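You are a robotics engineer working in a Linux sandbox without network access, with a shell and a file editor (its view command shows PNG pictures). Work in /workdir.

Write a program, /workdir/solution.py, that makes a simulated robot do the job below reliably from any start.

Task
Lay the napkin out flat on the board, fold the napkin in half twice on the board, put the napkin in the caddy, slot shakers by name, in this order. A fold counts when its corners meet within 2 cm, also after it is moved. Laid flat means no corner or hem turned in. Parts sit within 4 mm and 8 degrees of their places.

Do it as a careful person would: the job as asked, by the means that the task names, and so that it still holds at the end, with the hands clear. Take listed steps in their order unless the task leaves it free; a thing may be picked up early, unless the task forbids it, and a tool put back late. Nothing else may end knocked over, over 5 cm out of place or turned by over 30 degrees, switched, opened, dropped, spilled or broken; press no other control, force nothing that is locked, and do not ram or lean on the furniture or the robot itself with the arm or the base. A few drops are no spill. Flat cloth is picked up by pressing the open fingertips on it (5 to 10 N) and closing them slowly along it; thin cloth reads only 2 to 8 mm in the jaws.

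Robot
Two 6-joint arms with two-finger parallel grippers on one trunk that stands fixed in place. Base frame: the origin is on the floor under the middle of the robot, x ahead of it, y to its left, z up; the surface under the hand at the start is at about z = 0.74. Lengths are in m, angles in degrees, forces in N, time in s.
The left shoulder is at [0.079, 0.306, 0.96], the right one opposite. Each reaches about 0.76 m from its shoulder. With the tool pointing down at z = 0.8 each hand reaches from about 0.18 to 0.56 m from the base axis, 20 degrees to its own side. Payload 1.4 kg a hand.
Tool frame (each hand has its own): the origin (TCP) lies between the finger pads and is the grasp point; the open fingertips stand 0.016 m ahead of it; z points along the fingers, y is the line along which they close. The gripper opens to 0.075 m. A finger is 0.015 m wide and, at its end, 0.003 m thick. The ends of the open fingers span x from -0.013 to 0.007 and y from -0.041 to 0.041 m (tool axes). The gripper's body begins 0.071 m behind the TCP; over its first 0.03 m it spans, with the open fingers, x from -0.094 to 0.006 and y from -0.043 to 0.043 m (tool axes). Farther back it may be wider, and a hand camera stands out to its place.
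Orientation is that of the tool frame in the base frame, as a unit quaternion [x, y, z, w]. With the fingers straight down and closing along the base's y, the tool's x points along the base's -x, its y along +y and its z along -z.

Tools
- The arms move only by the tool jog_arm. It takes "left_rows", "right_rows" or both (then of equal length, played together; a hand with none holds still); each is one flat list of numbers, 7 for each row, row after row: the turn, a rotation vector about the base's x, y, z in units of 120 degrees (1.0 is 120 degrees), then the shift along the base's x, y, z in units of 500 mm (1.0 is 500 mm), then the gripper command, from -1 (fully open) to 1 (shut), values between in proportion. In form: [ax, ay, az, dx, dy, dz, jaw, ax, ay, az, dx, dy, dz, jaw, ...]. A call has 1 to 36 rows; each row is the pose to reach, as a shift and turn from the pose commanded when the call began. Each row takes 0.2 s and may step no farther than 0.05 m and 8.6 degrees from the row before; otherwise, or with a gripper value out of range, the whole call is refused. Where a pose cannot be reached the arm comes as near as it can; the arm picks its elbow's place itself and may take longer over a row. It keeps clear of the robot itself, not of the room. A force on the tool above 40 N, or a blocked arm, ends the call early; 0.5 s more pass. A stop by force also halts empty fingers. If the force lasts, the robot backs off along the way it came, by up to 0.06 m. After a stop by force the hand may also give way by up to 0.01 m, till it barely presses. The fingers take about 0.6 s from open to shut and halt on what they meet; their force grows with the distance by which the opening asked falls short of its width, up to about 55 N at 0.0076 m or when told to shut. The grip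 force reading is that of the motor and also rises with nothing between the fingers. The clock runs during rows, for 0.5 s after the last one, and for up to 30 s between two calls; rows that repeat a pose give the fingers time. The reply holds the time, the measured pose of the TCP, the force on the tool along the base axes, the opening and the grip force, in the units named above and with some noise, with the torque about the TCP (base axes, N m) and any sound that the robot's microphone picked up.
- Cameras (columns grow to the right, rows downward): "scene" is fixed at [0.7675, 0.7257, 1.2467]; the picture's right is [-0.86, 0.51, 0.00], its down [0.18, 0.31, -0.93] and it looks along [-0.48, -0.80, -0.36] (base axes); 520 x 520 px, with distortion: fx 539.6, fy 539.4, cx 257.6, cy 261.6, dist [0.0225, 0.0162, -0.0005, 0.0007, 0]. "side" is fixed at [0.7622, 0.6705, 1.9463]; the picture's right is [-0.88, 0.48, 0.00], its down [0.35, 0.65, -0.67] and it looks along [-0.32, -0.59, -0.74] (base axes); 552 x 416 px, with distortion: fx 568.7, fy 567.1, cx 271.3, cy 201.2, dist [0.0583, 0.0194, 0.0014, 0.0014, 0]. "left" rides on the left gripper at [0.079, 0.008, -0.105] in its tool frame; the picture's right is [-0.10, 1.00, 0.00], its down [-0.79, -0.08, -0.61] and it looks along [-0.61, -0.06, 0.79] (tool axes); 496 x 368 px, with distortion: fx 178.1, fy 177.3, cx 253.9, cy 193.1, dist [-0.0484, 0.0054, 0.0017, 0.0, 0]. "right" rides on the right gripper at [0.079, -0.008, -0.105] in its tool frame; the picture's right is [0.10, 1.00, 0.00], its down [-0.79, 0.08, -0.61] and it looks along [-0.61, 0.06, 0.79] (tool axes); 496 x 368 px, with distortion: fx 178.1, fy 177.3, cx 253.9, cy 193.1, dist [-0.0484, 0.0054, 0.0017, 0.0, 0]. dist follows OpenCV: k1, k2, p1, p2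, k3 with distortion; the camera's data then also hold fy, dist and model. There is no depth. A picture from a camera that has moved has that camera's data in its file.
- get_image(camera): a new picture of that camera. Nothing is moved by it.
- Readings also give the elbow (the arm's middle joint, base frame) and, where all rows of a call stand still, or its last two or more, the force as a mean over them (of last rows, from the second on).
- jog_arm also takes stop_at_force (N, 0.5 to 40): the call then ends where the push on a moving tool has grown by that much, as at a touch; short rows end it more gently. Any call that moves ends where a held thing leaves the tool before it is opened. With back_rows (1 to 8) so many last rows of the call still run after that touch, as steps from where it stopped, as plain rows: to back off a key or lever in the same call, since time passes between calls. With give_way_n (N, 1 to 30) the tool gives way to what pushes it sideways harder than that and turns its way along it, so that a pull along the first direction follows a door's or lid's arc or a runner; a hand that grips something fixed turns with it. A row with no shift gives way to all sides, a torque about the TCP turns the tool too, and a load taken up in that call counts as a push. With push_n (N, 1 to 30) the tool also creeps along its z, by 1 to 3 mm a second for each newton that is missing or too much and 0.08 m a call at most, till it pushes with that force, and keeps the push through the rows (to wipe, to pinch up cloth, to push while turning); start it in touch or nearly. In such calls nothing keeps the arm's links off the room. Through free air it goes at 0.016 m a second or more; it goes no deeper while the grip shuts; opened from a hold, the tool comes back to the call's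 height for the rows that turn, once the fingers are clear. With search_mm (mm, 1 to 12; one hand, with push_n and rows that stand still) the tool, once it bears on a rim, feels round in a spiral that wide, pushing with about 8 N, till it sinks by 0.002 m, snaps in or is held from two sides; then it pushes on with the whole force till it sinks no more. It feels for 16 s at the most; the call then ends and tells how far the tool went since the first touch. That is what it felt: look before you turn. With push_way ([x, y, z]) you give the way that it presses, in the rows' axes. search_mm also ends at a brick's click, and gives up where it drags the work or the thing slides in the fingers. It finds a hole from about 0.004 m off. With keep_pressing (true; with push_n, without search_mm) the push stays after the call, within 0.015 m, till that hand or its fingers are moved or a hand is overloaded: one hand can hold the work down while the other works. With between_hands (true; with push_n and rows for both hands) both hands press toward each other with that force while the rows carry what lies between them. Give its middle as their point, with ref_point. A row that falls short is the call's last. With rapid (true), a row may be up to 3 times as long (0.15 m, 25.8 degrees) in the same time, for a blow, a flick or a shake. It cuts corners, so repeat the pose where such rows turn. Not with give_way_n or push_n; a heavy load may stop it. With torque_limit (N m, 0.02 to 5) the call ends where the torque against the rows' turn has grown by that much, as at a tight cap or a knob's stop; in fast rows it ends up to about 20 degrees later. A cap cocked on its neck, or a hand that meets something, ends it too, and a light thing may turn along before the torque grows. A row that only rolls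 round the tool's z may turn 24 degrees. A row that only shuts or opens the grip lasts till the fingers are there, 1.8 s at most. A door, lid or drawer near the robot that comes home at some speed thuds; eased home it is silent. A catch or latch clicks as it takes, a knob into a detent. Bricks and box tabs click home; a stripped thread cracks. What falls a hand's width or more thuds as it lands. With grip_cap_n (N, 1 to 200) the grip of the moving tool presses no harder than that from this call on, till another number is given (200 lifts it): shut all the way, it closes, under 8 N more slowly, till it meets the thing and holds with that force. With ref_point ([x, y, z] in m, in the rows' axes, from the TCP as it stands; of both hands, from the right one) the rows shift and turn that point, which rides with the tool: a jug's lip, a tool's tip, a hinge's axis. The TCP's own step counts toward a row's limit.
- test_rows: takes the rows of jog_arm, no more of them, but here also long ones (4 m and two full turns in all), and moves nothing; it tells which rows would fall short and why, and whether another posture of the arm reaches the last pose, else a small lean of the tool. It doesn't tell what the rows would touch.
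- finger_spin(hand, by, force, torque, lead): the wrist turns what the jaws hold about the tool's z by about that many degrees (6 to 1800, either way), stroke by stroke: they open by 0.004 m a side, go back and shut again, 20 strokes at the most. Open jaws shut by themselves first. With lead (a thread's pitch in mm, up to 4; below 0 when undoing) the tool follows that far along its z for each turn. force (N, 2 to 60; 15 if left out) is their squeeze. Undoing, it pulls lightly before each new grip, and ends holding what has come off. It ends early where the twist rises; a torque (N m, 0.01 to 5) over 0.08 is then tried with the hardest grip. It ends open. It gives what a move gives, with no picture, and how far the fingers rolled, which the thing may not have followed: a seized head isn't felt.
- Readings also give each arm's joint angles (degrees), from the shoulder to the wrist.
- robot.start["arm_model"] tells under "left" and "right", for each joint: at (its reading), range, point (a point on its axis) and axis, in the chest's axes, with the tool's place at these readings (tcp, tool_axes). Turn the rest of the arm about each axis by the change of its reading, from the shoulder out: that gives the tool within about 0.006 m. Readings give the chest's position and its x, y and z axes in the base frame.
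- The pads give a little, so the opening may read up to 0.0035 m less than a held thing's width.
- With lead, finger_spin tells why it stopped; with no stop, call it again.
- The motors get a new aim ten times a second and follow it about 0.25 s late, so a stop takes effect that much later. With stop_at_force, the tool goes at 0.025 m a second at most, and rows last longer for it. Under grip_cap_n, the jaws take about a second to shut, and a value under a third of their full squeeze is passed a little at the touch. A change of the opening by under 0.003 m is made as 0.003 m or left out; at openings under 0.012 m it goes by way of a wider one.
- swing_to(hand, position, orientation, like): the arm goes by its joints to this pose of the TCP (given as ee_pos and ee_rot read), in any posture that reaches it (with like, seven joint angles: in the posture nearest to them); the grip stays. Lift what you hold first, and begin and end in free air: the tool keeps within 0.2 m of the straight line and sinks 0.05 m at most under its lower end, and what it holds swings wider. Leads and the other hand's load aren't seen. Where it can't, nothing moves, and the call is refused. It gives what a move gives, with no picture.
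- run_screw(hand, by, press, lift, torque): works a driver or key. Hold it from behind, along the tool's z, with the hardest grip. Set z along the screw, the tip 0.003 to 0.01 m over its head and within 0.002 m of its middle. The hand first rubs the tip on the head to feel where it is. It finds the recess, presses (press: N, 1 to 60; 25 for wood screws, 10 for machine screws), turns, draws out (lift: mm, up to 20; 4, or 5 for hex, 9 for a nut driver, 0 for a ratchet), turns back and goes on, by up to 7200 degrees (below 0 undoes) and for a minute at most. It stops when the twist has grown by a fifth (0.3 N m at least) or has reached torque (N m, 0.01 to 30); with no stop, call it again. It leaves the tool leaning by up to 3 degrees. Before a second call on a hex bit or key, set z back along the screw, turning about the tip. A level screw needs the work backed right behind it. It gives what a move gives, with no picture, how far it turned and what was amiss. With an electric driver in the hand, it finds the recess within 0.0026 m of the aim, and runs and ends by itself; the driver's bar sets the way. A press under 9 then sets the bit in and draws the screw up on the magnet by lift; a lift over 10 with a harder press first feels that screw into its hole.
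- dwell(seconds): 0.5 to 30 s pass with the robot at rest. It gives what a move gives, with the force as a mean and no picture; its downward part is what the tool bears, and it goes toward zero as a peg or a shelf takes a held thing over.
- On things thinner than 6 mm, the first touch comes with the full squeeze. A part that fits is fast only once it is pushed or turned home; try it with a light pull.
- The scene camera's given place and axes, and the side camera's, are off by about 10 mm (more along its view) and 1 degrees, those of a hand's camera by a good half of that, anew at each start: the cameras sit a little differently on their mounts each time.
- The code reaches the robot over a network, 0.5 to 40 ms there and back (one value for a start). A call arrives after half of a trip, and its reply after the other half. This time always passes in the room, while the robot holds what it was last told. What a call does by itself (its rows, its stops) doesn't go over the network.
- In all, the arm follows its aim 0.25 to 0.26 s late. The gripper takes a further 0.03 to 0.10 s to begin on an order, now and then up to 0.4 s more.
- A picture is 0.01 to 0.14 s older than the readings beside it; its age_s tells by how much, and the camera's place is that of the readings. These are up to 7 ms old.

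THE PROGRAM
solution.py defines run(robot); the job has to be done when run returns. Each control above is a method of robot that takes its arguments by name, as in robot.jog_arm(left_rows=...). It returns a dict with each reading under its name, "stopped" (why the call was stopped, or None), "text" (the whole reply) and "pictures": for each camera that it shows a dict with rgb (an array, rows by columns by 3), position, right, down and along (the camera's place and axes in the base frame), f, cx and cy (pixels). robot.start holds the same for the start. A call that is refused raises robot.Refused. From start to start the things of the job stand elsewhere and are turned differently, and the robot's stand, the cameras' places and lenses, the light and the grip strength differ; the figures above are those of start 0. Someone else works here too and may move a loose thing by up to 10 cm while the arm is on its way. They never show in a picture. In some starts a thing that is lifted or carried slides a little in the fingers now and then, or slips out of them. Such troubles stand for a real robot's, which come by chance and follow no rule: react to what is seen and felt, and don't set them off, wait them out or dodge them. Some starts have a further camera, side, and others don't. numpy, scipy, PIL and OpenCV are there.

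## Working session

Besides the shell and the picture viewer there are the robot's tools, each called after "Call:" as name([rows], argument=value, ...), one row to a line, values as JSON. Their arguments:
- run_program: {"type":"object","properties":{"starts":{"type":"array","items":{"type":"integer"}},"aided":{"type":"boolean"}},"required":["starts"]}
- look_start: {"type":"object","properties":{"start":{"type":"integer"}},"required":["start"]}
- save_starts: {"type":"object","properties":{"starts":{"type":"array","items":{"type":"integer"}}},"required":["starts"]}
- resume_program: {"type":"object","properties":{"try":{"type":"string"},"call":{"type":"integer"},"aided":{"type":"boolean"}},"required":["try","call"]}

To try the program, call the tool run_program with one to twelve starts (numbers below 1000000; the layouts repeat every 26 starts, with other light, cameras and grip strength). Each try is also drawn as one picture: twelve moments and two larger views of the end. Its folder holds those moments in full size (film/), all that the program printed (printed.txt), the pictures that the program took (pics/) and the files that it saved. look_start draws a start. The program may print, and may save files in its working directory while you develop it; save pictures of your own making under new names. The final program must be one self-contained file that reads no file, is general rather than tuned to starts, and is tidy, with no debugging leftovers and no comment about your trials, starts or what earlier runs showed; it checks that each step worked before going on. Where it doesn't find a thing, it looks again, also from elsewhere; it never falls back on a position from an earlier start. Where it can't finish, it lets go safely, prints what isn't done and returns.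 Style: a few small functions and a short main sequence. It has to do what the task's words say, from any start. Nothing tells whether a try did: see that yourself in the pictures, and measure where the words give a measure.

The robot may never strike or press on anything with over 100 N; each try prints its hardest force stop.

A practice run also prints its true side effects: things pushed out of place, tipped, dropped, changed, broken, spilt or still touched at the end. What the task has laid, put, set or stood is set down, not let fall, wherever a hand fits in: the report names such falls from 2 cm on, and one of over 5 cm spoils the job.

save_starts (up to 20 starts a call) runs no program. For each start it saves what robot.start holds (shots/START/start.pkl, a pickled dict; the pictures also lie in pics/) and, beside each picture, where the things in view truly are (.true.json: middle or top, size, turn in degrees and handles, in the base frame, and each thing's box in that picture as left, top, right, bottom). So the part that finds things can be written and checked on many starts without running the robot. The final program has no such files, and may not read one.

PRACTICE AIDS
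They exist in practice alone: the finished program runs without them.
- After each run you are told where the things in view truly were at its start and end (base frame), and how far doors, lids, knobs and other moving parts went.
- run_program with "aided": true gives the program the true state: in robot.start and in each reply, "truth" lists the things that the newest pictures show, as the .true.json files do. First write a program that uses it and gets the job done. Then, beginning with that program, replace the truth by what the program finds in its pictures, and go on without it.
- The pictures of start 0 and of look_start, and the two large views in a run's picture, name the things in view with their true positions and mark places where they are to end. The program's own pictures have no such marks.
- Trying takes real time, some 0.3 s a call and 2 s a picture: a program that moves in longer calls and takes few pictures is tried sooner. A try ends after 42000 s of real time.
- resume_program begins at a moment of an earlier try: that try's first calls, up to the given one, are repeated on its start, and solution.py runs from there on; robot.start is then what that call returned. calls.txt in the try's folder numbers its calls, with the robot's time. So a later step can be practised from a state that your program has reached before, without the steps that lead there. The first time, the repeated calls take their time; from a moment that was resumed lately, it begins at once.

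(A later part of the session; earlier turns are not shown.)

```bash
cd /workdir; cat parts/20_view.py parts/30_world.py parts/50_napkin_sight.py
```

```text
# ---------------------------------------------------------------- pictures

def sample(image, uv):
    uv = np.asarray(uv, np.float32)
    flat = uv if uv.ndim == 3 else uv.reshape(-1, 1, 2)
    values = cv2.remap(image, flat, None, cv2.INTER_LINEAR, borderMode=cv2.BORDER_CONSTANT)
    return values.reshape(uv.shape[:-1] + image.shape[2:])


def tones(rgb):
    """Brightness, and the logs of red over green and of green over blue."""
    logs = np.log(np.maximum(rgb, 0) + 4)
    return rgb.max(-1), logs[..., 0] - logs[..., 1], logs[..., 1] - logs[..., 2]


def is_board(rgb):
    value, red, yellow = tones(rgb)
    return (value > 45) & (yellow > 0.14) & (red > 0.06) & (red < 0.08 + 0.75 * yellow)


def is_caddy(rgb):
    value, red, yellow = tones(rgb)
    return (value > 15) & (red > 0.15) & (yellow > 0.04) & (red > 0.08 + 0.75 * yellow)


def is_check(rgb):
    """The red and pink squares of the napkin."""
    value, red, yellow = tones(rgb)
    return (value > 30) & (red > 0.22) & (yellow < 0.04 + 0.1 * red)


def is_table(rgb):
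    value, red, yellow = tones(rgb)
    return (value > 55) & (np.abs(red) < 0.11) & (np.abs(yellow) < 0.14)


class View:
    """A picture and the pose of the camera that took it."""

    def __init__(self, picture):
        self.rgb = picture["rgb"].astype(np.float32)
        self.focal = np.array([picture["f"], picture.get("fy", picture["f"])])
        self.centre = np.array([picture["cx"], picture["cy"]])
        self.dist = np.array(picture.get("dist", np.zeros(5)), float)
        axes = np.transpose([picture["right"], picture["down"], picture["along"]])
        self.pose = pose(picture["position"], Rotation.from_matrix(axes).as_matrix())
        self.free = np.ones(self.rgb.shape[:2], np.float32)

    @property
    def place(self):
        return self.pose[:3, 3]

    def project(self, points, T=None):
        T = self.pose if T is None else T
        local = (np.asarray(points) - T[:3, 3]) @ T[:3, :3]
        x, y = np.moveaxis(local[..., :2] / np.maximum(local[..., 2:], 1e-3), -1, 0)
        k1, k2, p1, p2, k3 = self.dist
        r = np.minimum(x * x + y * y, 5)
        scale = 1 + r * (k1 + r * (k2 + r * k3))
        bent = [x * scale + 2 * p1 * x * y + p2 * (r + 2 * x * x), y * scale + p1 * (r + 2 * y * y) + 2 * p2 * x * y]
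        return np.stack(bent, -1) * self.focal + self.centre

    def rays(self, uv):
        flat = ((np.asarray(uv, float) - self.centre) / self.focal).reshape(-1, 1, 2)
        flat = cv2.undistortPointsIter(flat, np.eye(3), self.dist, None, None, (3, 30, 1e-9)).reshape(-1, 2)
        return np.c_[flat, np.ones(len(flat))] @ self.pose[:3, :3].T

    def on_plane(self, uv, z):
        rays = self.rays(uv)
        return self.place + rays * ((z - self.place[2]) / rays[:, 2:])

    def colours(self, points):
        """The colour at each point, and whether the point is in free view."""
        uv = self.project(points)
        return sample(self.rgb, uv), (sample(self.free, uv) > 0.99) & self.faces(points)

    def faces(self, points):
        """Whether the points lie in front of the camera and clear of the robot's platform."""
        rays = np.asarray(points) - self.place
        passing = self.place[0] + rays[..., 0] * np.clip((PLATFORM_EDGE[2] - self.place[2]) / rays[..., 2], 0, 1)
        return (rays @ self.pose[:3, 2] > 0.03) & (passing > PLATFORM_EDGE[0])

    def hide(self, points, margin=3):
        """Marks the hull of these points as covered."""
        hull = cv2.convexHull(np.clip(self.project(points), -2000, 2000).astype(np.int32))
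        cv2.fillConvexPoly(self.free, hull, 0)
        cv2.polylines(self.free, [hull], True, 0, 2 * margin)

    def hide_gripper(self, tool, opening, margin=3):
        for side in (-1, 1):
            inner = opening / 2
            tip = [[x, side * (inner + y), 0.016] for x in (-0.013, 0.006) for y in (0, 0.003)]
            root = [[x, side * (inner + y), -0.071] for x in (-0.094, 0.006) for y in (0, 0.024)]
            self.hide(apply(tool, tip + root), margin)
        body = [[x, y, z] for x in (-0.094, 0.006) for y in (-0.05, 0.05) for z in (-0.066, -0.13)]
        self.hide(apply(tool, body), margin)


class Grid:
    """A level raster on which pictures are laid out as seen from above; rows run along x, columns along y."""

    def __init__(self, middle, size, step):
        self.step = step
        self.origin = np.asarray(middle[:2]) - np.asarray(size[:2]) / 2
        self.shape = tuple(np.round(np.asarray(size[:2]) / step).astype(int) + 1)
        self.xy = self.place(np.stack(np.indices(self.shape), -1))

    def place(self, cell):
        return self.origin + np.asarray(cell) * self.step

    def cell(self, xy):
        return (np.asarray(xy)[..., :2] - self.origin) / self.step

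    def picture(self, view, z):
        return view.colours(np.dstack([self.xy, np.full(self.shape, z)]))

    def peak(self, score):
        return self.place(np.unravel_index(np.argmax(score), self.shape))


def white_of(view):
    """The colour cast of a camera, taken from the pale table top."""
    rgb, seen = Grid((0.5, 0), (0.5, 1.6), 0.01).picture(view, TABLE_Z)
    value, red, yellow = tones(rgb)
    rgb = rgb[seen & (value < 250) & (np.abs(red - 0.05) < 0.2) & (np.abs(yellow - 0.08) < 0.25)]
    if len(rgb) < 20:
        return np.ones(3, np.float32)
    rgb = rgb[rgb[:, 1] >= np.percentile(rgb[:, 1], 60)]
    return np.median(rgb / rgb[:, 1:2], axis=0).astype(np.float32)


def find_checks(views):
    """The rough middle of the napkin: the place where red and white squares lie thickest together."""
    grid, score = Grid((0.45, 0), (0.8, 1.6), 0.004), 0
    for view in views:
        rgb, seen = grid.picture(view, BOARD_Z + 0.01)
        red, white = (ndimage.uniform_filter(1.0 * (seen & test(rgb)), 8) for test in (is_check, is_table))
        score = score + ndimage.gaussian_filter(red * white, 14)
    return grid.peak(score) if score.max() > 0.02 else None


def find_rectangle(views, belongs, size, near, within):
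    """The rough middle of a rectangle of this size and colour that has other colours around it."""
    grid = Grid(near, size[:2] + 2 * within + 0.06, 0.005)
    evidence = np.zeros(grid.shape)
    for view in views:
        rgb, seen = grid.picture(view, BOARD_Z)
        cloth = ndimage.uniform_filter(1.0 * is_check(rgb), 9) * (belongs is is_board) > 0.1
        known = is_table(rgb) | is_board(rgb) | is_caddy(rgb)
        steepness = unit(view.place - at_height(near, BOARD_Z))[2]
        evidence += seen * steepness ** 2 * np.where(belongs(rgb) | cloth, 1.0, -1.0 * known)

    def total(extra):
        window = np.round((size[:2] + extra) / grid.step).astype(int)
        return ndimage.uniform_filter(evidence, window, mode="constant") * window.prod()

    score = total(0) - 2 * (total(0.06) - total(0))
    score[np.linalg.norm(grid.xy - near, axis=-1) > within] = 0
    return grid.peak(score) if score.max() > 0.1 * size[:2].prod() / grid.step ** 2 else None


def box_outline(size, eye, count=36):
    """Points on the outline of a box as seen from `eye`, with their outward and lengthwise directions."""
    rows = []
    for axis, sign in ((0, 1), (0, -1), (1, 1), (1, -1)):
        out, along = sign * np.eye(3)[axis], np.eye(3)[1 - axis]
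        middle = out * size[axis] / 2
        middle = middle + UP * (0 if (eye - middle) @ out > 0 else size[2])
        rows += [(middle + s * size[1 - axis] * along, out, along) for s in np.linspace(-0.47, 0.47, count)]
    return np.moveaxis(np.array(rows), 1, 0)


def find_edges(view, points, outward, along, belongs, reach):
    """Seeks the step from a thing's colour to the table's across each outline point."""
    uv = view.project(points)
    tangent = unit(view.project(points + 1e-3 * along) - uv)
    normal = tangent[:, ::-1] * [-1, 1]
    normal *= np.sign(((view.project(points + 1e-3 * outward) - uv) * normal).sum(1))[:, None]
    steps = np.arange(-reach - 4, reach + 4.1, 0.5)
    line = uv[:, None] + steps[:, None] * normal[:, None]
    rgb = sum(sample(view.rgb, line + k * tangent[:, None]) for k in (-1.5, 0, 1.5)) / 3
    free = sample(view.free, line) > 0.99
    signal = rgb @ ([1, 1, -2] if belongs is is_board else [0, -1, 0])
    drop = -ndimage.gaussian_filter1d(signal, 1.8, axis=1, order=1)
    fits = np.roll(belongs(rgb) & free, 5, 1) & np.roll(is_table(rgb) & free, -5, 1)
    fits &= (drop > 1.5) & (drop >= np.roll(drop, 1, 1)) & (drop >= np.roll(drop, -1, 1))
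    fits[:, :8] = fits[:, -8:] = False
    found = fits.any(1) & view.faces(points + 0.005 * outward)
    best = np.where(fits, drop, 0).argmax(1)[found]
    before, peak, after = (drop[found, best + k] for k in (-1, 0, 1))
    offset = steps[best] + 0.25 * (before - after) / (before - 2 * peak + after - 1e-9)
    return found, uv[found] + offset[:, None] * normal[found], normal[found]


def find_fingertip(brightness, near):
    """The point of the dark finger that stands near this pixel."""
    left, top = np.round(near).astype(int) - [30, 28]
    patch = cv2.GaussianBlur(brightness, (0, 0), 0.6)[top:top + 70, left:left + 60]
    patch = cv2.resize(patch, None, fx=4, fy=4, interpolation=cv2.INTER_CUBIC)
    dark, behind = np.percentile(patch, 4), np.median(patch[:110])
    for _ in range(2):
        labels, count = ndimage.label(patch < (dark + behind) / 2)
        feet = np.bincount(labels[-1], minlength=count + 1)[1:]
        if not feet.any():
            return None
        rows, columns = np.nonzero(labels == 1 + feet.argmax())
        row, column = rows.min(), columns[rows < rows.min() + 8].mean()
        if row < 16 or not 12 < column < 228:
            return None
        behind = np.median(patch[row - 14:row - 8, int(column) - 12:int(column) + 12])
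    return np.array([left + column / 4 - 0.375, top + row / 4 - 0.5]) if behind > dark + 40 else None


# ---------------------------------------------------------------- calibration

class World:
    """Estimates the arms' errors and the poses of board and caddy together, from the hands' pictures."""

    PARTS = {"left": slice(0, 20), "right": slice(20, 40), "board": slice(40, 43), "caddy": slice(43, 46)}
    BOXES = {"board": (BOARD_SIZE, is_board), "caddy": (CADDY_SIZE, is_caddy)}
    PLAY = np.r_[[0.001] * 3, [0.003] * 3]          # what the joints' play adds to one picture
    LOST = np.array([0.025, 0.025, 0.06])

    def __init__(self, start):
        self.arms = {hand: Arm(start["arm_model"][hand], start["chest position"]) for hand in HANDS}
        self.state = np.zeros(46)
        self.covariance = np.diag(np.r_[Arm.ERROR_SPREAD, Arm.ERROR_SPREAD, self.LOST, self.LOST] ** 2)

    def reset(self, name, xy):
        part = self.PARTS[name]
        self.state[part] = [xy[0], xy[1], 0]
        self.covariance[part, :] = self.covariance[:, part] = 0
        self.covariance[part, part] = np.diag(self.LOST ** 2)

    def loosen(self):
        """Allows for board and caddy having slid a little."""
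        self.covariance[40:, 40:] += np.diag(np.tile([0.003, 0.003, 0.008], 2) ** 2)

    def frame(self, name, state=None):
        """The frame of the board or caddy, at the middle of its underside."""
        x, y, yaw = (self.state if state is None else state)[self.PARTS[name]]
        return pose([x, y, TABLE_Z], turn(yaw * UP))

    def correction(self, hand, q, state=None):
        return self.arms[hand].correction(q, (self.state if state is None else state)[self.PARTS[hand]])

    def mount(self, hand, state=None):
        """The true camera in the frame of the camera as given."""
        errors = (self.state if state is None else state)[self.PARTS[hand]]
        return pose(errors[14:17], turn(errors[17:20]))

    def update(self, measure, parts, rounds):
        """An iterated Kalman update. `measure(state, round)` gives a residual function of the state and the play."""
        prior = np.r_[self.state, np.zeros(6)]
        information = np.zeros((52, 52))
        information[:46, :46] = np.linalg.inv(self.covariance)
        information[46:, 46:] = np.diag(self.PLAY ** -2.0)
        active = np.r_[tuple(self.PARTS[part] for part in parts) + (slice(46, 52),)]
        state, total = prior.copy(), information
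        for scale in rounds:
            residual = measure(state, scale)
            for _ in range(3):
                error = residual(state)
                jacobian = np.zeros((len(error), 52))
                for k in active:
                    jacobian[:, k] = (residual(state + 1e-5 * np.eye(52)[k]) - error) / 1e-5
                weighted = jacobian.T / (1 + (error / scale) ** 2)
                total = information + weighted @ jacobian
                state -= np.linalg.solve(total, weighted @ error + information @ (state - prior))
        self.state, self.covariance = state[:46], np.linalg.inv(total)[:46, :46]
        return state

    def register(self, hand, view, q, rough=False):
        """Fits a hand's picture to the outlines of board and caddy; returns how many edge points of each were found and in view."""
        given, counts = view.given_pose, {}

        def camera(state):
            return nudged(self.correction(hand, q, state) @ given @ self.mount(hand, state), state[46:])

        def measure(state, scale):
            view.pose, edges = camera(state), {}
            for name, (size, belongs) in self.BOXES.items():
                T = self.frame(name, state)
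                points, outward, along = box_outline(size, apply(np.linalg.inv(T), view.place))
                found, uv, normal = find_edges(view, apply(T, points), outward @ T[:3, :3].T, along @ T[:3, :3].T,
                                               belongs, round(6 * scale))
                edges[name] = points[found], uv, normal
                counts[name] = found.sum(), view.colours(apply(T, points))[1].sum()

            def residual(state):
                T = camera(state)
                return np.concatenate([((view.project(apply(self.frame(name, state), points), T) - uv) * normal).sum(1)
                                       for name, (points, uv, normal) in edges.items()])
            return residual

        view.pose = camera(self.update(measure, (hand, "board", "caddy"), (5, 3, 1.5, 0.5) if rough else (1.5, 0.5)))
        return counts

    def register_fingers(self, hand, view, brightness):
        """Fits the camera's mount to where it sees the open fingertips; returns whether it saw both."""
        points = apply(view.tool_in_camera, [FINGER_POINT * [1, -1, 1], FINGER_POINT])
        seen = [find_fingertip(brightness, uv) for uv in view.project(points, self.mount(hand))]
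        if any(tip is None for tip in seen):
            return False
        self.update(lambda *_: lambda state: 2 * (view.project(points, self.mount(hand, state)) - seen).ravel(),
                    (hand,), (100,))
        return True


# ---------------------------------------------------------------- seeing the napkin

def disc(radius):
    return cv2.getStructuringElement(cv2.MORPH_ELLIPSE, (2 * radius + 1,) * 2)


def reshape_mask(mask, operation, radius):
    return cv2.morphologyEx(mask.astype(np.uint8), operation, disc(radius)) > 0


def cloth_on_board(rgb, on_board):
    """The share of cloth at each cell of a picture, by how much of the wood's yellow is missing."""
    red, yellow = tones(rgb)[1:]
    checks = reshape_mask(is_check(rgb) | on_board & (red > 0.2 + 1.5 * np.abs(yellow)), cv2.MORPH_OPEN, 2)
    near = reshape_mask(checks, cv2.MORPH_DILATE, 28)
    yellow = (rgb[..., 1] - rgb[..., 2]) / (rgb[..., 0] + 4)
    if not checks.any() or not (on_board & ~near).any():
        return np.zeros(checks.shape)
    wood, cloth = np.median(yellow[on_board & ~near]), np.median(yellow[checks])
    share = np.clip((wood - yellow) / (wood - cloth), 0, 1)
    return np.where(on_board, share * near, reshape_mask(checks, cv2.MORPH_CLOSE, 14))


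class Napkin:
    """The outline of the napkin, in steps of a millimetre, and its four corners, anticlockwise from the far left."""

    def __init__(self, mask, grid, z):
        contours = cv2.findContours(mask.astype(np.uint8), cv2.RETR_EXTERNAL, cv2.CHAIN_APPROX_NONE)[0]
        contour = max(contours, key=cv2.contourArea)
        self.area = cv2.contourArea(contour) * grid.step ** 2 / NAPKIN_SIDE ** 2
        points = ndimage.gaussian_filter1d(grid.place(contour[:, 0, ::-1]), 2, axis=0, mode="wrap")
        run = np.r_[0, np.cumsum(np.linalg.norm(np.diff(points, axis=0), axis=1))]
        marks = np.arange(0, run[-1], 0.001)
        self.outline = np.c_[np.interp(marks, run, points[:, 0]), np.interp(marks, run, points[:, 1]), np.full(len(marks), z)]
        self.middle = at_height(grid.place(np.argwhere(mask).mean(0)), z)
        self.yaw = wrap(-cv2.minAreaRect(contour)[2], 90)
        self.axis = heading_of(np.linalg.eigh(np.cov(np.argwhere(mask).T))[1][:, 1])
        self.marks = [np.argmax(self.outline @ direction(self.yaw + angle)) for angle in (45, 135, -135, -45)]
        self.corners = self.outline[self.marks]

    def farthest(self, way):
        return self.outline[np.argmax(self.outline @ way)]

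    def stretch(self, start, stop):
        return self.outline[np.arange(start, stop) % len(self.outline)]

    def inward(self, k):
        """The way from a corner into the cloth."""
        return unit(self.stretch(self.marks[k] - 50, self.marks[k] + 50).mean(0) - self.corners[k])

    def side_middle(self, k):
        middle = (self.corners[k] + self.corners[(k + 1) % 4]) / 2
        return self.outline[np.linalg.norm(self.outline - middle, axis=1).argmin()]

    def sides(self):
        """The lengths of the left, near, right and far side."""
        return np.linalg.norm(np.roll(self.corners, -1, 0) - self.corners, axis=1)

    def bluntness(self, k):
        """By how much a corner falls short of the point where its two hems would meet."""
        lines = [cv2.fitLine(self.stretch(self.marks[k] + a, self.marks[k] + b)[:, :2].astype(np.float32),
                             cv2.DIST_L2, 0, 0.01, 0.01).ravel() for a, b in ((-70, -25), (25, 70))]
        steps = np.linalg.lstsq(np.c_[lines[0][:2], -lines[1][:2]], lines[1][2:] - lines[0][2:], rcond=None)[0]
        return (self.corners[k, :2] - lines[0][2:] - steps[0] * lines[0][:2]) @ self.inward(k)[:2]

    def shortfalls(self):
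        return np.maximum(NAPKIN_SIDE - self.sides(), 0)

    def flaws(self):
        """How much cloth seems to be missing at each corner."""
        return self.shortfalls() + np.roll(self.shortfalls(), 1) + [2 * abs(self.bluntness(k)) for k in range(4)]

    def is_flat(self):
        return self.area > 0.93 and self.shortfalls().max() < 0.016 and max(map(self.bluntness, range(4))) < 0.01


def napkin_on_board(rig, views):
    board = board_top(rig)
    grid = Grid(board[:3, 3], BOARD_SIZE + 0.2, 0.001)
    on_board = (np.abs((grid.xy - board[:2, 3]) @ board[:2, :2]) < BOARD_SIZE[:2] / 2 - 0.005).all(-1)
    total, weights = np.zeros(grid.shape), np.full(grid.shape, 1e-9)
    for view in views:
        rgb, seen = grid.picture(view, BOARD_Z + 0.002)
        weight = seen / (((grid.xy - view.place[:2]) ** 2).sum(-1) + (view.place[2] - BOARD_Z) ** 2) ** 2
        total += weight * cloth_on_board(rgb * seen[..., None], on_board & seen)
        weights += weight
    mask = reshape_mask(total / weights > 0.55, cv2.MORPH_OPEN, 3)
    return Napkin(mask, grid, BOARD_Z) if mask.sum() > 8000 else None


def see_napkin(rig):
    """Looks at the near and the far half of the board, with the other hand too if that shows no napkin."""
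    rig.world.loosen()
    board = board_top(rig)
    hand = rig.nearer(board[:3, 3])
    for hand in (hand, other(hand)):
        rig.openings[hand] = 0.0
        napkin = napkin_on_board(rig, [rig.look_at(hand, apply(board, x * AHEAD), 0.96, 0) for x in (-0.085, 0.09)])
        if napkin:
            return napkin
    raise Unfinished("the napkin is not to be seen on the board")
```

```bash
cd /workdir; cat parts/70_shaker_sight.py parts/80_shakers.py; cat exp/p17.py | head -80; ls exp
```

```text
# ---------------------------------------------------------------- seeing the shakers

SHAKER_RADIUS, SHAKER_HEIGHT = 0.018, 0.076
CAP_HEIGHTS = TABLE_Z + SHAKER_HEIGHT + np.array([0, 0.01, BOARD_SIZE[2]])      # on the table, the stand, the board
SLOT_FEET = np.array([[0.136, y, 0.006] for y in np.linspace(0.1, -0.1, 5)])    # in the caddy's frame
NAME_TONES = {"cheese": (0.1, 0.6), "chili": (0.45, 0.03), "basil": (-0.25, 0.25), "garlic": (0, 0), "fennel": (-0.17, -0.27)}
NAMES = list(NAME_TONES)


def name_misfits(view, points):
    """How far the colour at these points is from that of each name."""
    rgb, seen = view.colours(points)
    if seen.mean() < 0.5:
        return np.zeros(len(NAMES))
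    return np.linalg.norm(np.array(list(NAME_TONES.values())) - np.median(tones(rgb[seen])[1:], axis=1), axis=1)


def body_misfits(view, top):
    """The same for the side of a standing shaker; a view from straight above counts for nothing."""
    eye = view.place - top
    points = [top + SHAKER_RADIUS * direction(heading_of(eye) + angle) - depth * UP
              for angle in range(-40, 41, 20) for depth in np.linspace(0.024, 0.07, 9)]
    return name_misfits(view, np.array(points)) * np.clip(np.linalg.norm(unit(eye)[:2]) - 0.2, 0, 0.3)


def edge_field(light, step):
    """The direction of edges, as complex numbers of the doubled angle and of a size up to one."""
    slope = [ndimage.gaussian_filter(light, 0.0008 / step, order=order) / step for order in ((1, 0), (0, 1))]
    slope = slope[0] + 1j * slope[1]
    return slope ** 2 / (np.abs(slope) ** 2 + 30 ** 2)


def match_edges(field, pattern):
    pattern = pattern / np.abs(pattern).sum()
    return cv2.filter2D(field.real, -1, pattern.real) + cv2.filter2D(field.imag, -1, pattern.imag)


def cap_scores(view, grid, z):
    """How much each place looks like a cap: up to one for its seven holes, and up to one for its rim."""
    rgb, seen = grid.picture(view, z)
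    light = np.log(rgb.mean(-1) + 8)
    spoke = Grid((0, 0), (0.04, 0.04), grid.step).xy @ [1, 1j]
    rim = match_edges(edge_field(light, grid.step), np.exp(2j * np.angle(spoke) - ((np.abs(spoke) - 0.0155) / 0.0014) ** 2))
    dots = ndimage.gaussian_filter(light, 0.0022 / grid.step) - ndimage.gaussian_filter(light, 0.0008 / grid.step)
    face, holes = np.abs(spoke) < 0.0125, 0
    for angle in range(0, 60, 6):
        places = np.r_[0, 0.0084 * np.exp(1j * np.radians(angle + np.arange(0, 360, 60)))]
        pattern = np.exp(-(np.abs(spoke[..., None] - places) / 0.0021) ** 2).sum(-1)
        pattern = face * (pattern - pattern[face].mean())
        holes = np.maximum(holes, cv2.filter2D(dots, -1, pattern / np.linalg.norm(pattern)))
    return seen * (rim + holes / np.sqrt(cv2.filter2D(dots ** 2, -1, 1.0 * face) + 1e-3))


def cap_near(view, top, least=0.85):
    """The cap that a view shows close to this point, taken to be at the point's height."""
    grid = Grid(top, (0.1, 0.1), 0.0005)
    score = cap_scores(view, grid, top[2]) * (np.linalg.norm(grid.xy - top[:2], axis=-1) < 0.025)
    return at_height(grid.peak(score), top[2]) if score.max() > least else None


def caps_around(views, middle):
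    """The rough places of all caps that these views show around a point."""
    grid, z, tops = Grid(middle, (0.6, 0.5), 0.001), CAP_HEIGHTS[1], []
    score = np.max([cap_scores(view, grid, z) for view in views], axis=0)
    while score.max() > 1.05:
        tops.append(at_height(grid.peak(score), z))
        score[np.linalg.norm(grid.xy - tops[-1][:2], axis=-1) < 0.03] = 0
    return tops


def cap_by_parallax(views, near):
    """The exact place of a cap from two views: its height is the one at which both agree."""
    tops = [cap_near(view, near) for view in views]
    if any(top is None for top in tops):
        return None
    first, second = (top + np.outer(CAP_HEIGHTS - top[2], (top - view.place) / (top - view.place)[2])
                     for top, view in zip(tops, views))
    apart = np.linalg.norm(first - second, axis=1)
    return cap_near(views[1], second[apart.argmin()]) if apart.min() < 0.006 else None


def slot_top(rig, foot):
    return apply(rig.world.frame("caddy"), foot + SHAKER_HEIGHT * UP)


def look_at_slots(rig):
    middle = apply(rig.world.frame("caddy"), SLOT_FEET[2] + 0.04 * UP)
    hand = rig.nearer(middle)
    rig.openings[hand] = 0.0
    return [rig.look_at(hand, middle + y * LEFT, 0.94, rig.bearing(hand, middle) / 2) for y in (0.04, -0.04)]


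def read_labels(rig):
    """The foot of each name's slot, in the caddy's frame."""
    views, label = look_at_slots(rig), np.array([[x, y, 0.024] for x in (-0.042, -0.037, -0.032) for y in np.linspace(-0.018, 0.018, 13)])
    misfits = np.array([sum(name_misfits(view, apply(rig.world.frame("caddy"), foot + label)) for view in views) for foot in SLOT_FEET])
    if not misfits.any(1).all():
        raise Unfinished("the labels of the slots cannot be read")
    return {NAMES[name]: SLOT_FEET[slot] for slot, name in zip(*linear_sum_assignment(misfits))}


def unslotted(rig, slots):
    """The names whose shakers are not seen standing in their slots."""
    views = look_at_slots(rig)

    def is_slotted(name, top):
        caps = [cap_near(view, top, 1.0) for view in views]
        return any(cap is not None and np.linalg.norm(cap - top) < 0.008 for cap in caps) and \
            NAMES[sum(body_misfits(view, top) for view in views).argmin()] == name
    return [name for name, foot in slots.items() if not is_slotted(name, slot_top(rig, foot))]


def search_views(rig):
    """Pairs of views of one part of the table after another, first of the part beside the board."""
    board, caddy = board_top(rig)[:3, 3], rig.world.frame("caddy")[:3, 3]
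    away = unit((board - caddy) * LEFT)
    for middle in (board + 0.32 * away, board, board + 0.5 * away, caddy, caddy - 0.25 * away):
        hand = rig.nearer(middle)
        rig.openings[hand] = 0.0
        points = [at_height(middle + x * AHEAD, 0.8) for x in (-0.13, 0.1)]
        yield middle, [rig.look_at(hand, point, 0.98, rig.bearing(hand, point) / 2) for point in points]


# ---------------------------------------------------------------- handling the shakers

GRIP_DEPTH = 0.012                                 # how far below its top a shaker is held
CARRY_Z = 0.9


def grip_poses(rig, hand, top, tilt, offsets):
    """Those poses for holding a standing shaker that the hand can take; `offsets` turn it from facing straight out."""
    poses = (tool_pose(top - GRIP_DEPTH * UP, rig.bearing(hand, top) + offset, tilt, held=np.zeros(3)) for offset in offsets)
    return [T for T in poses if all(rig.reaches(hand, shifted(T, z * UP)) for z in (0.04, 0)) and rig.allows(hand, T)]


def least_tilt(rig, hand, tops, most=54):
    """The least tilt with which the hand can hold a shaker at all these places; close to its base it leans inward."""
    distances = [rig.distance(hand, top) for top in tops]
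    if min(distances) < 0.215:
        tilts, offsets = range(0, -31, -6), (0, 105, -105)
    else:
        tilts, offsets = range(3 * max(int((max(distances) - 0.52) / 0.012), 0), most + 1, 3), (0,)
    return next((tilt for tilt in tilts if all(grip_poses(rig, hand, top, tilt, offsets) for top in tops)), None)


def roomiest_grip(rig, hand, top, tilt, neighbours):
    """The pose for holding a shaker that keeps the fingers off its neighbours, or None."""
    def room(T):
        fingers = apply(T, [[-0.004, -0.032, 0], [-0.004, 0.032, 0]])
        return min([0.036] + [np.linalg.norm((finger - beside)[:2]) for finger in fingers for beside in neighbours])
    return max(grip_poses(rig, hand, top, tilt, sorted(range(-105, 106, 15), key=abs)), key=room, default=None)


def holds_shaker(rig, hand):
    return 0.03 < rig.gap(hand) < 0.04


def clamp(rig, hand, target):
    """Lowers the open hand to this pose and shuts it; returns whether it holds a shaker."""
    if not rig.go({hand: target}, 0.08):
        rig.settle({hand: target}, 0.001)
        rig.grip({hand: 0.0}, grip_cap_n=30)
        rig.grip({hand: 0.0}, rows=3)
    return holds_shaker(rig, hand)


def release(rig, hand):
    rig.loads.pop(hand, None)
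    rig.grip({hand: 2 * SHAKER_RADIUS + 0.008})
    rig.grip({hand: 2 * SHAKER_RADIUS + 0.008}, rows=2)
    rig.rise([hand], CLEAR_Z, 0.08)


def note_load(rig, hand, top, axis):
    """Notes where the held shaker is in the hand; the jaws have centred it between them."""
    top, axis = apply(np.linalg.inv(rig.tool(hand)), top) * [1, 0, 1], unit(axis @ rig.tool(hand)[:3, :3] * [1, 0, 1])
    ring = [SHAKER_RADIUS * (np.cos(a) * LEFT + np.sin(a) * np.cross(axis, LEFT)) for a in np.arange(8) * np.pi / 4]
    rig.loads[hand] = np.r_[top - SHAKER_HEIGHT * axis + ring, top + ring]


def take_standing(rig, hand, top, tilt, neighbours):
    """Looks closely at a standing shaker and grips it; returns its name, or None if it is not in the hand."""
    target = roomiest_grip(rig, hand, top, tilt, neighbours)
    above = shifted(target, 0.055 * UP)
    aside = 0.08 * above[:3, 1] * np.sign(above[:3, 1] @ (AHEAD / 2 - top))
    rig.openings[hand] = 0.058
    rig.travel({hand: shifted(above, aside + 0.02 * UP)})
    views = [rig.look(hand)]
    rig.go({hand: above})
    views.append(rig.look(hand))
    found = cap_by_parallax(views, top)
    if found is None:
        return None
    name = NAMES[sum(body_misfits(view, found) for view in views).argmin()]
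    found += (rig.tool(hand) - views[1].tool)[:3, 3]
    rig.go({hand: shifted(target, found - top + 0.035 * UP)}, 0.1)
    if not clamp(rig, hand, shifted(target, found - top)):
        release(rig, hand)
        return None
    note_load(rig, hand, found, UP)
    return name


def held_foot(rig, hand, tool):
    return apply(tool, rig.loads[hand][:8].mean(0))


def set_down(rig, hand, target, height):
    """Carries the held shaker to this pose but for a little height; returns whether it is still in the hand."""
    rig.travel({hand: shifted(target, (height + 0.02) * UP)}, CARRY_Z)
    rig.go({hand: shifted(target, height * UP)}, 0.08)
    return holds_shaker(rig, hand)


def stand_on_board(rig, hand, target):
    if set_down(rig, hand, target, 0.008):
        rig.grip({hand: 0.0}, rows=7, **pressing(3))
    release(rig, hand)


def insert(rig, hand, target, foot):
    """Brings the held shaker over its slot by sight and lowers it in; returns whether it is seated."""
    def height():
        return held_foot(rig, hand, rig.tool(hand))[2] - TABLE_Z - foot[2]

    for _ in range(3):
        if not set_down(rig, hand, target, 0.036):
            return False
        for _ in range(4):
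            seen = held_foot(rig, hand, rig.look(hand).tool)
            miss = apply(rig.world.frame("caddy"), foot + 0.033 * UP) - seen
            aligned(rig, hand, miss)
            if np.linalg.norm(miss * [1, 1, 0.3]) < 0.001:
                break
            rig.go({hand: shifted(rig.tool(hand), miss)}, 0.05)
        rig.grip({hand: 0.0}, rows=15, **pressing(4))
        pressed(rig, hand, height())
        if height() > 0.012:
            rig.grip({hand: 0.0}, rows=15, search_mm=5, **pressing(8))
            pressed(rig, hand, height())
        if height() < 0.012:
            return True
    return False


def relay_top(rig):
    """The place on the board where one hand leaves a shaker for the other."""
    return onto_board(rig, (0.38, 0), 0.06) + SHAKER_HEIGHT * UP


def move_shaker(rig, name, top, neighbours, slots):
    """Takes a standing shaker to its slot, or to the board if no hand reaches both; returns where it is left."""
    goal, most = slot_top(rig, slots[name]), 27 if neighbours else 54
    plans = [(hand, least_tilt(rig, hand, [top, place], most))
             for place in (goal, relay_top(rig)) for hand in sorted(HANDS, key=lambda hand: rig.distance(hand, goal if place is goal else top))]
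    plans.append((rig.nearer(top), least_tilt(rig, rig.nearer(top), [top, relay_top(rig)])))
    hand, tilt = next((plan for plan in plans if plan[1] is not None), (None, None))
    name = hand and take_standing(rig, hand, top, tilt, neighbours)
    taken(rig, hand, tilt, name)
    if not name:
        return None
    goal = slot_top(rig, slots[name])
    target = roomiest_grip(rig, hand, goal, tilt, [goal + 0.05 * LEFT, goal - 0.05 * LEFT])
    if target is not None and insert(rig, hand, target, slots[name]):
        release(rig, hand)
        return name, None
    stand_on_board(rig, hand, roomiest_grip(rig, hand, relay_top(rig), tilt, neighbours))
    return name, relay_top(rig)


def find_standing(rig):
    """The name and top of the nearest shaker that stands outside the slots, and the tops around it."""
    for middle, views in search_views(rig):
        tops = [top for top in caps_around(views, middle) if min(np.linalg.norm(top - slot_top(rig, foot)) for foot in SLOT_FEET) > 0.025]
        if tops:
            tops.sort(key=lambda top: rig.distance(rig.nearer(middle), top))
            return NAMES[sum(body_misfits(view, tops[0]) for view in views).argmin()], tops[0], tops[1:]
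    return None


def slot_shakers(rig):
    slots = read_labels(rig)
    missing = set(NAMES)
    for _ in range(9):
        found = find_standing(rig)
        if not found:
            break
        moved = move_shaker(rig, *found, slots)
        if moved and moved[1] is not None:
            moved = move_shaker(rig, *moved, [], slots)
        if moved and moved[1] is None:
            missing.discard(moved[0])
        if not missing:
            break
    missing = unslotted(rig, slots)
    if missing:
        raise Unfinished("not in their slots: " + ", ".join(missing))
def turned_about(T, point, angle):
    R = turn(np.radians(angle) * UP)
    return pose(point - R @ point, R) @ T
def swivel(rig, cloth, size, axis, angle, goal):
    """Presses two fingertips on the cloth, turns it by angle and slides its middle to goal."""
    middles, shares = [], np.linspace(0, 1, 4 + int(abs(angle) / 6))
    for t in shares:
        half = np.abs(turn(np.radians(axis + t * angle) * UP)[:2, :2]) @ size / 2
        m = onto_board(rig, cloth.middle + t * (goal - cloth.middle), half + 0.012); m[0] = max(m[0], 0.255 + half[0])
        middles.append(m)
    def points(off): return [cloth.middle + off * direction(axis)] + [m + off * direction(axis + t * angle) for m, t in zip(middles, shares)]
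    hand, off = min(((hand, off) for hand in HANDS for off in (0, -0.025, -0.05, 0.025)), key=lambda c: max(0.46, *(rig.distance(c[0], p) for p in points(c[1]))) + 0.2 * abs(c[1]))
    P = points(off); heading = rig.bearing(hand, P[len(P) // 2]) - angle / 2
    log("swivel", hand, off, round(angle), "far %.2f" % max(rig.distance(hand, p) for p in P))
    rig.openings[hand] = 0.055
    above = {hand: tool_pose(P[0] + 0.02 * UP, heading)}
    if rig.travel(above): return
    rig.settle(above, 0.002); level(rig, [hand])
    T, at = rig.tool(hand), rig.tip(hand)
    rig.go({hand: [shifted(turned_about(T, at, t * angle), p - P[0]) for p, t in zip(P[1:], shares)]}, 0.06, **pressing(5))
    rig.rise([hand], BOARD_Z + 0.04, 0.08)
def turn_strip(rig, strip):
    goal = onto_board(rig, np.array([0.42, 0, BOARD_Z]), np.array([0.185, 0.105]))
    axis = strip.axis % 180
    for _ in range(3):
        swivel(rig, strip, np.array([NAPKIN_SIDE, NAPKIN_SIDE / 2]), axis, -axis, goal)
        strip = see_napkin(rig); result(rig, "turned"); axis = wrap(strip.axis, 180); log("axis", round(axis))
        if abs(axis) < 12 and all_on_board(rig, strip.corners[1:3], 0.014) and strip.corners[1:3, 0].min() > 0.24: break
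    return strip
def grip_on(rig, hand, pinch, corner, hem):
    inset = (pinch.middle + pinch.drift * pinch.bite - corner) @ hem[:3, :3] * [1, 1, 0]
    R = hem[:3, :3].T @ rig.tool(hand)[:3, :3]
    return pose(inset - R @ TIP, R)
def on_outline(n, p): return n.outline[np.linalg.norm(n.outline - p, axis=1).argmin()]
def take_end(rig, strip, V):
    for attempt in range(2):
        corners = dict(left=strip.corners[1], right=strip.corners[2]); yaw = wrap(strip.axis, 180); R = turn(np.radians(yaw) * UP)
        if V.get("hem"):
            pinches = {hand: hem_pinch(on_outline(strip, corners[hand] - side_of(hand) * 0.02 * R[:, 1]), -R[:, 0], V["hem"], -90 * side_of(hand), 0.002) for hand in HANDS}
            for p in pinches.values(): p.tilt = 27
            ok = pick_up(rig, pinches, 0.014)
        else:
            pa = pleat(corners["left"], direction(yaw - 45), -45, *V.get("A", (0.02, 0.064)))
            pe = hem_pinch(corners["right"], -direction(yaw + 45), 0.032, -45, 0.002)
            pinches = dict(left=pa, right=pe)
            ok = pick_up(rig, dict(left=pa), 0.014) and 0.0018 <= rig.gap("left") < 0.005; probe("heldA")
            if ok:
                rig.go(dict(left=leaned(tool_pose(at_height(pa.middle, BOARD_Z + 0.01), pa.heading), np.cross(direction(-100), UP) * np.radians(30))), 0.1)
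                rig.openings["right"] = pe.bite; rig.travel(dict(right=shifted(pe.pose(rig, "right"), 0.07 * UP)))
                seen = napkin_on_board(rig, [rig.look("right")])
                E = seen.farthest(-direction(yaw + 45)) if seen else corners["right"]; log("E moved", ((E - corners["right"]) * 1000).round())
                if np.linalg.norm(E - corners["right"]) < 0.045:
                    corners["right"] = E; pe = pinches["right"] = hem_pinch(E, -direction(yaw + 45), 0.032, -45, 0.002)
                ok = pick_up(rig, dict(right=pe), 0.012)
        probe("heldE")
        if ok:
            hem = pose(hem_frame(corners)[:3, 3], R)
            return pinches, {hand: grip_on(rig, hand, pinch, corners[hand], hem) for hand, pinch in pinches.items()}, hem
        let_go(rig, pinches); TAG[0] = "strip"; strip = see_napkin(rig); result(rig, "again"); TAG[0] = "fold2"
    raise Unfinished("end not taken")
def open_corner(n, opened):
    yaw = opened + wrap(n.yaw + 45 - opened, 90)
    near = n.outline[np.linalg.norm(n.outline - n.farthest(direction(yaw)), axis=1) < 0.08]
    normals = [direction(yaw + a) for a in (45, -45)]
    return at_height(sum((near @ v).max() * v for v in normals), BOARD_Z), normals
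def hands_at(rig, grips, sep, frames, speed=0.1):
    stop = rig.go({hand: [f @ shifted(T, side_of(hand) * sep / 2 * LEFT) for f in frames] for hand, T in grips.items()}, speed)
    if stop: log("stop", stop)
def drape2(rig, pinches, grips, hem, V):
    sep = V.get("width", 0.162)
    place = pose(onto_board(rig, np.array([0.41, 0, BOARD_Z]), 0.145) - 0.055 * AHEAD)
    up = {hand: leaned(T, np.radians(-12) * LEFT) for hand, T in grips.items()}
    low, top = hem @ pose([0.03, 0, 0.15]), place @ pose([-0.09, 0, 0.335])
    hands_at(rig, up, sep - 0.004, [low, top]); probe("top2")
    for k in range(V.get("lands", 2)):
        if k: hands_at(rig, up, sep, [place @ pose([0.01, 0, 0.26]), top], 0.15)
        rig.grip({h: 0.0 for h in HANDS}, rows=2); C = truth_now(rig); hang = C[2] - C[1]
        hands_at(rig, up, sep, [place @ pose(p) for p in [(-0.065, 0, 0.3), (0.005, 0, 0.255), (0.07, 0, 0.195), (0.13, 0, 0.14)]], 0.12)
        C = truth_now(rig); log("LAND", ((C[2] - C[1]) * 1000).round().astype(int).tolist(), "hang", (hang * 1000).round().astype(int).tolist(), "sep", int(1000 * np.linalg.norm(rig.tip("left") - rig.tip("right"))))
    hands_at(rig, grips, sep, [place @ pose([0.09, 0, 0.115])])
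base.py
cloth.py
common.py
e1.py
e10.py
e11.py
e12.py
e13.py
e14.py
e15.py
e16.py
e17.py
e18.py
e19.py
e2.py
e20.py
e21.py
e3.py
e4.py
e5.py
e6.py
e7.py
e8.py
e9.py
f1.py
f2.py
f3.py
f4.py
f5.py
f6.py
f7.py
g1.py
g2.py
g3.py
g4.py
g5.py
h1.py
p1.py
p10.py
p11.py
p12.py
p13.py
p14.py
p15.py
p16.py
p17.py
p18.py
p2.py
p3.py
p4.py
p5.py
p6.py
p7.py
p8.py
p9.py
q1.py
q2.py
wrap.py
```

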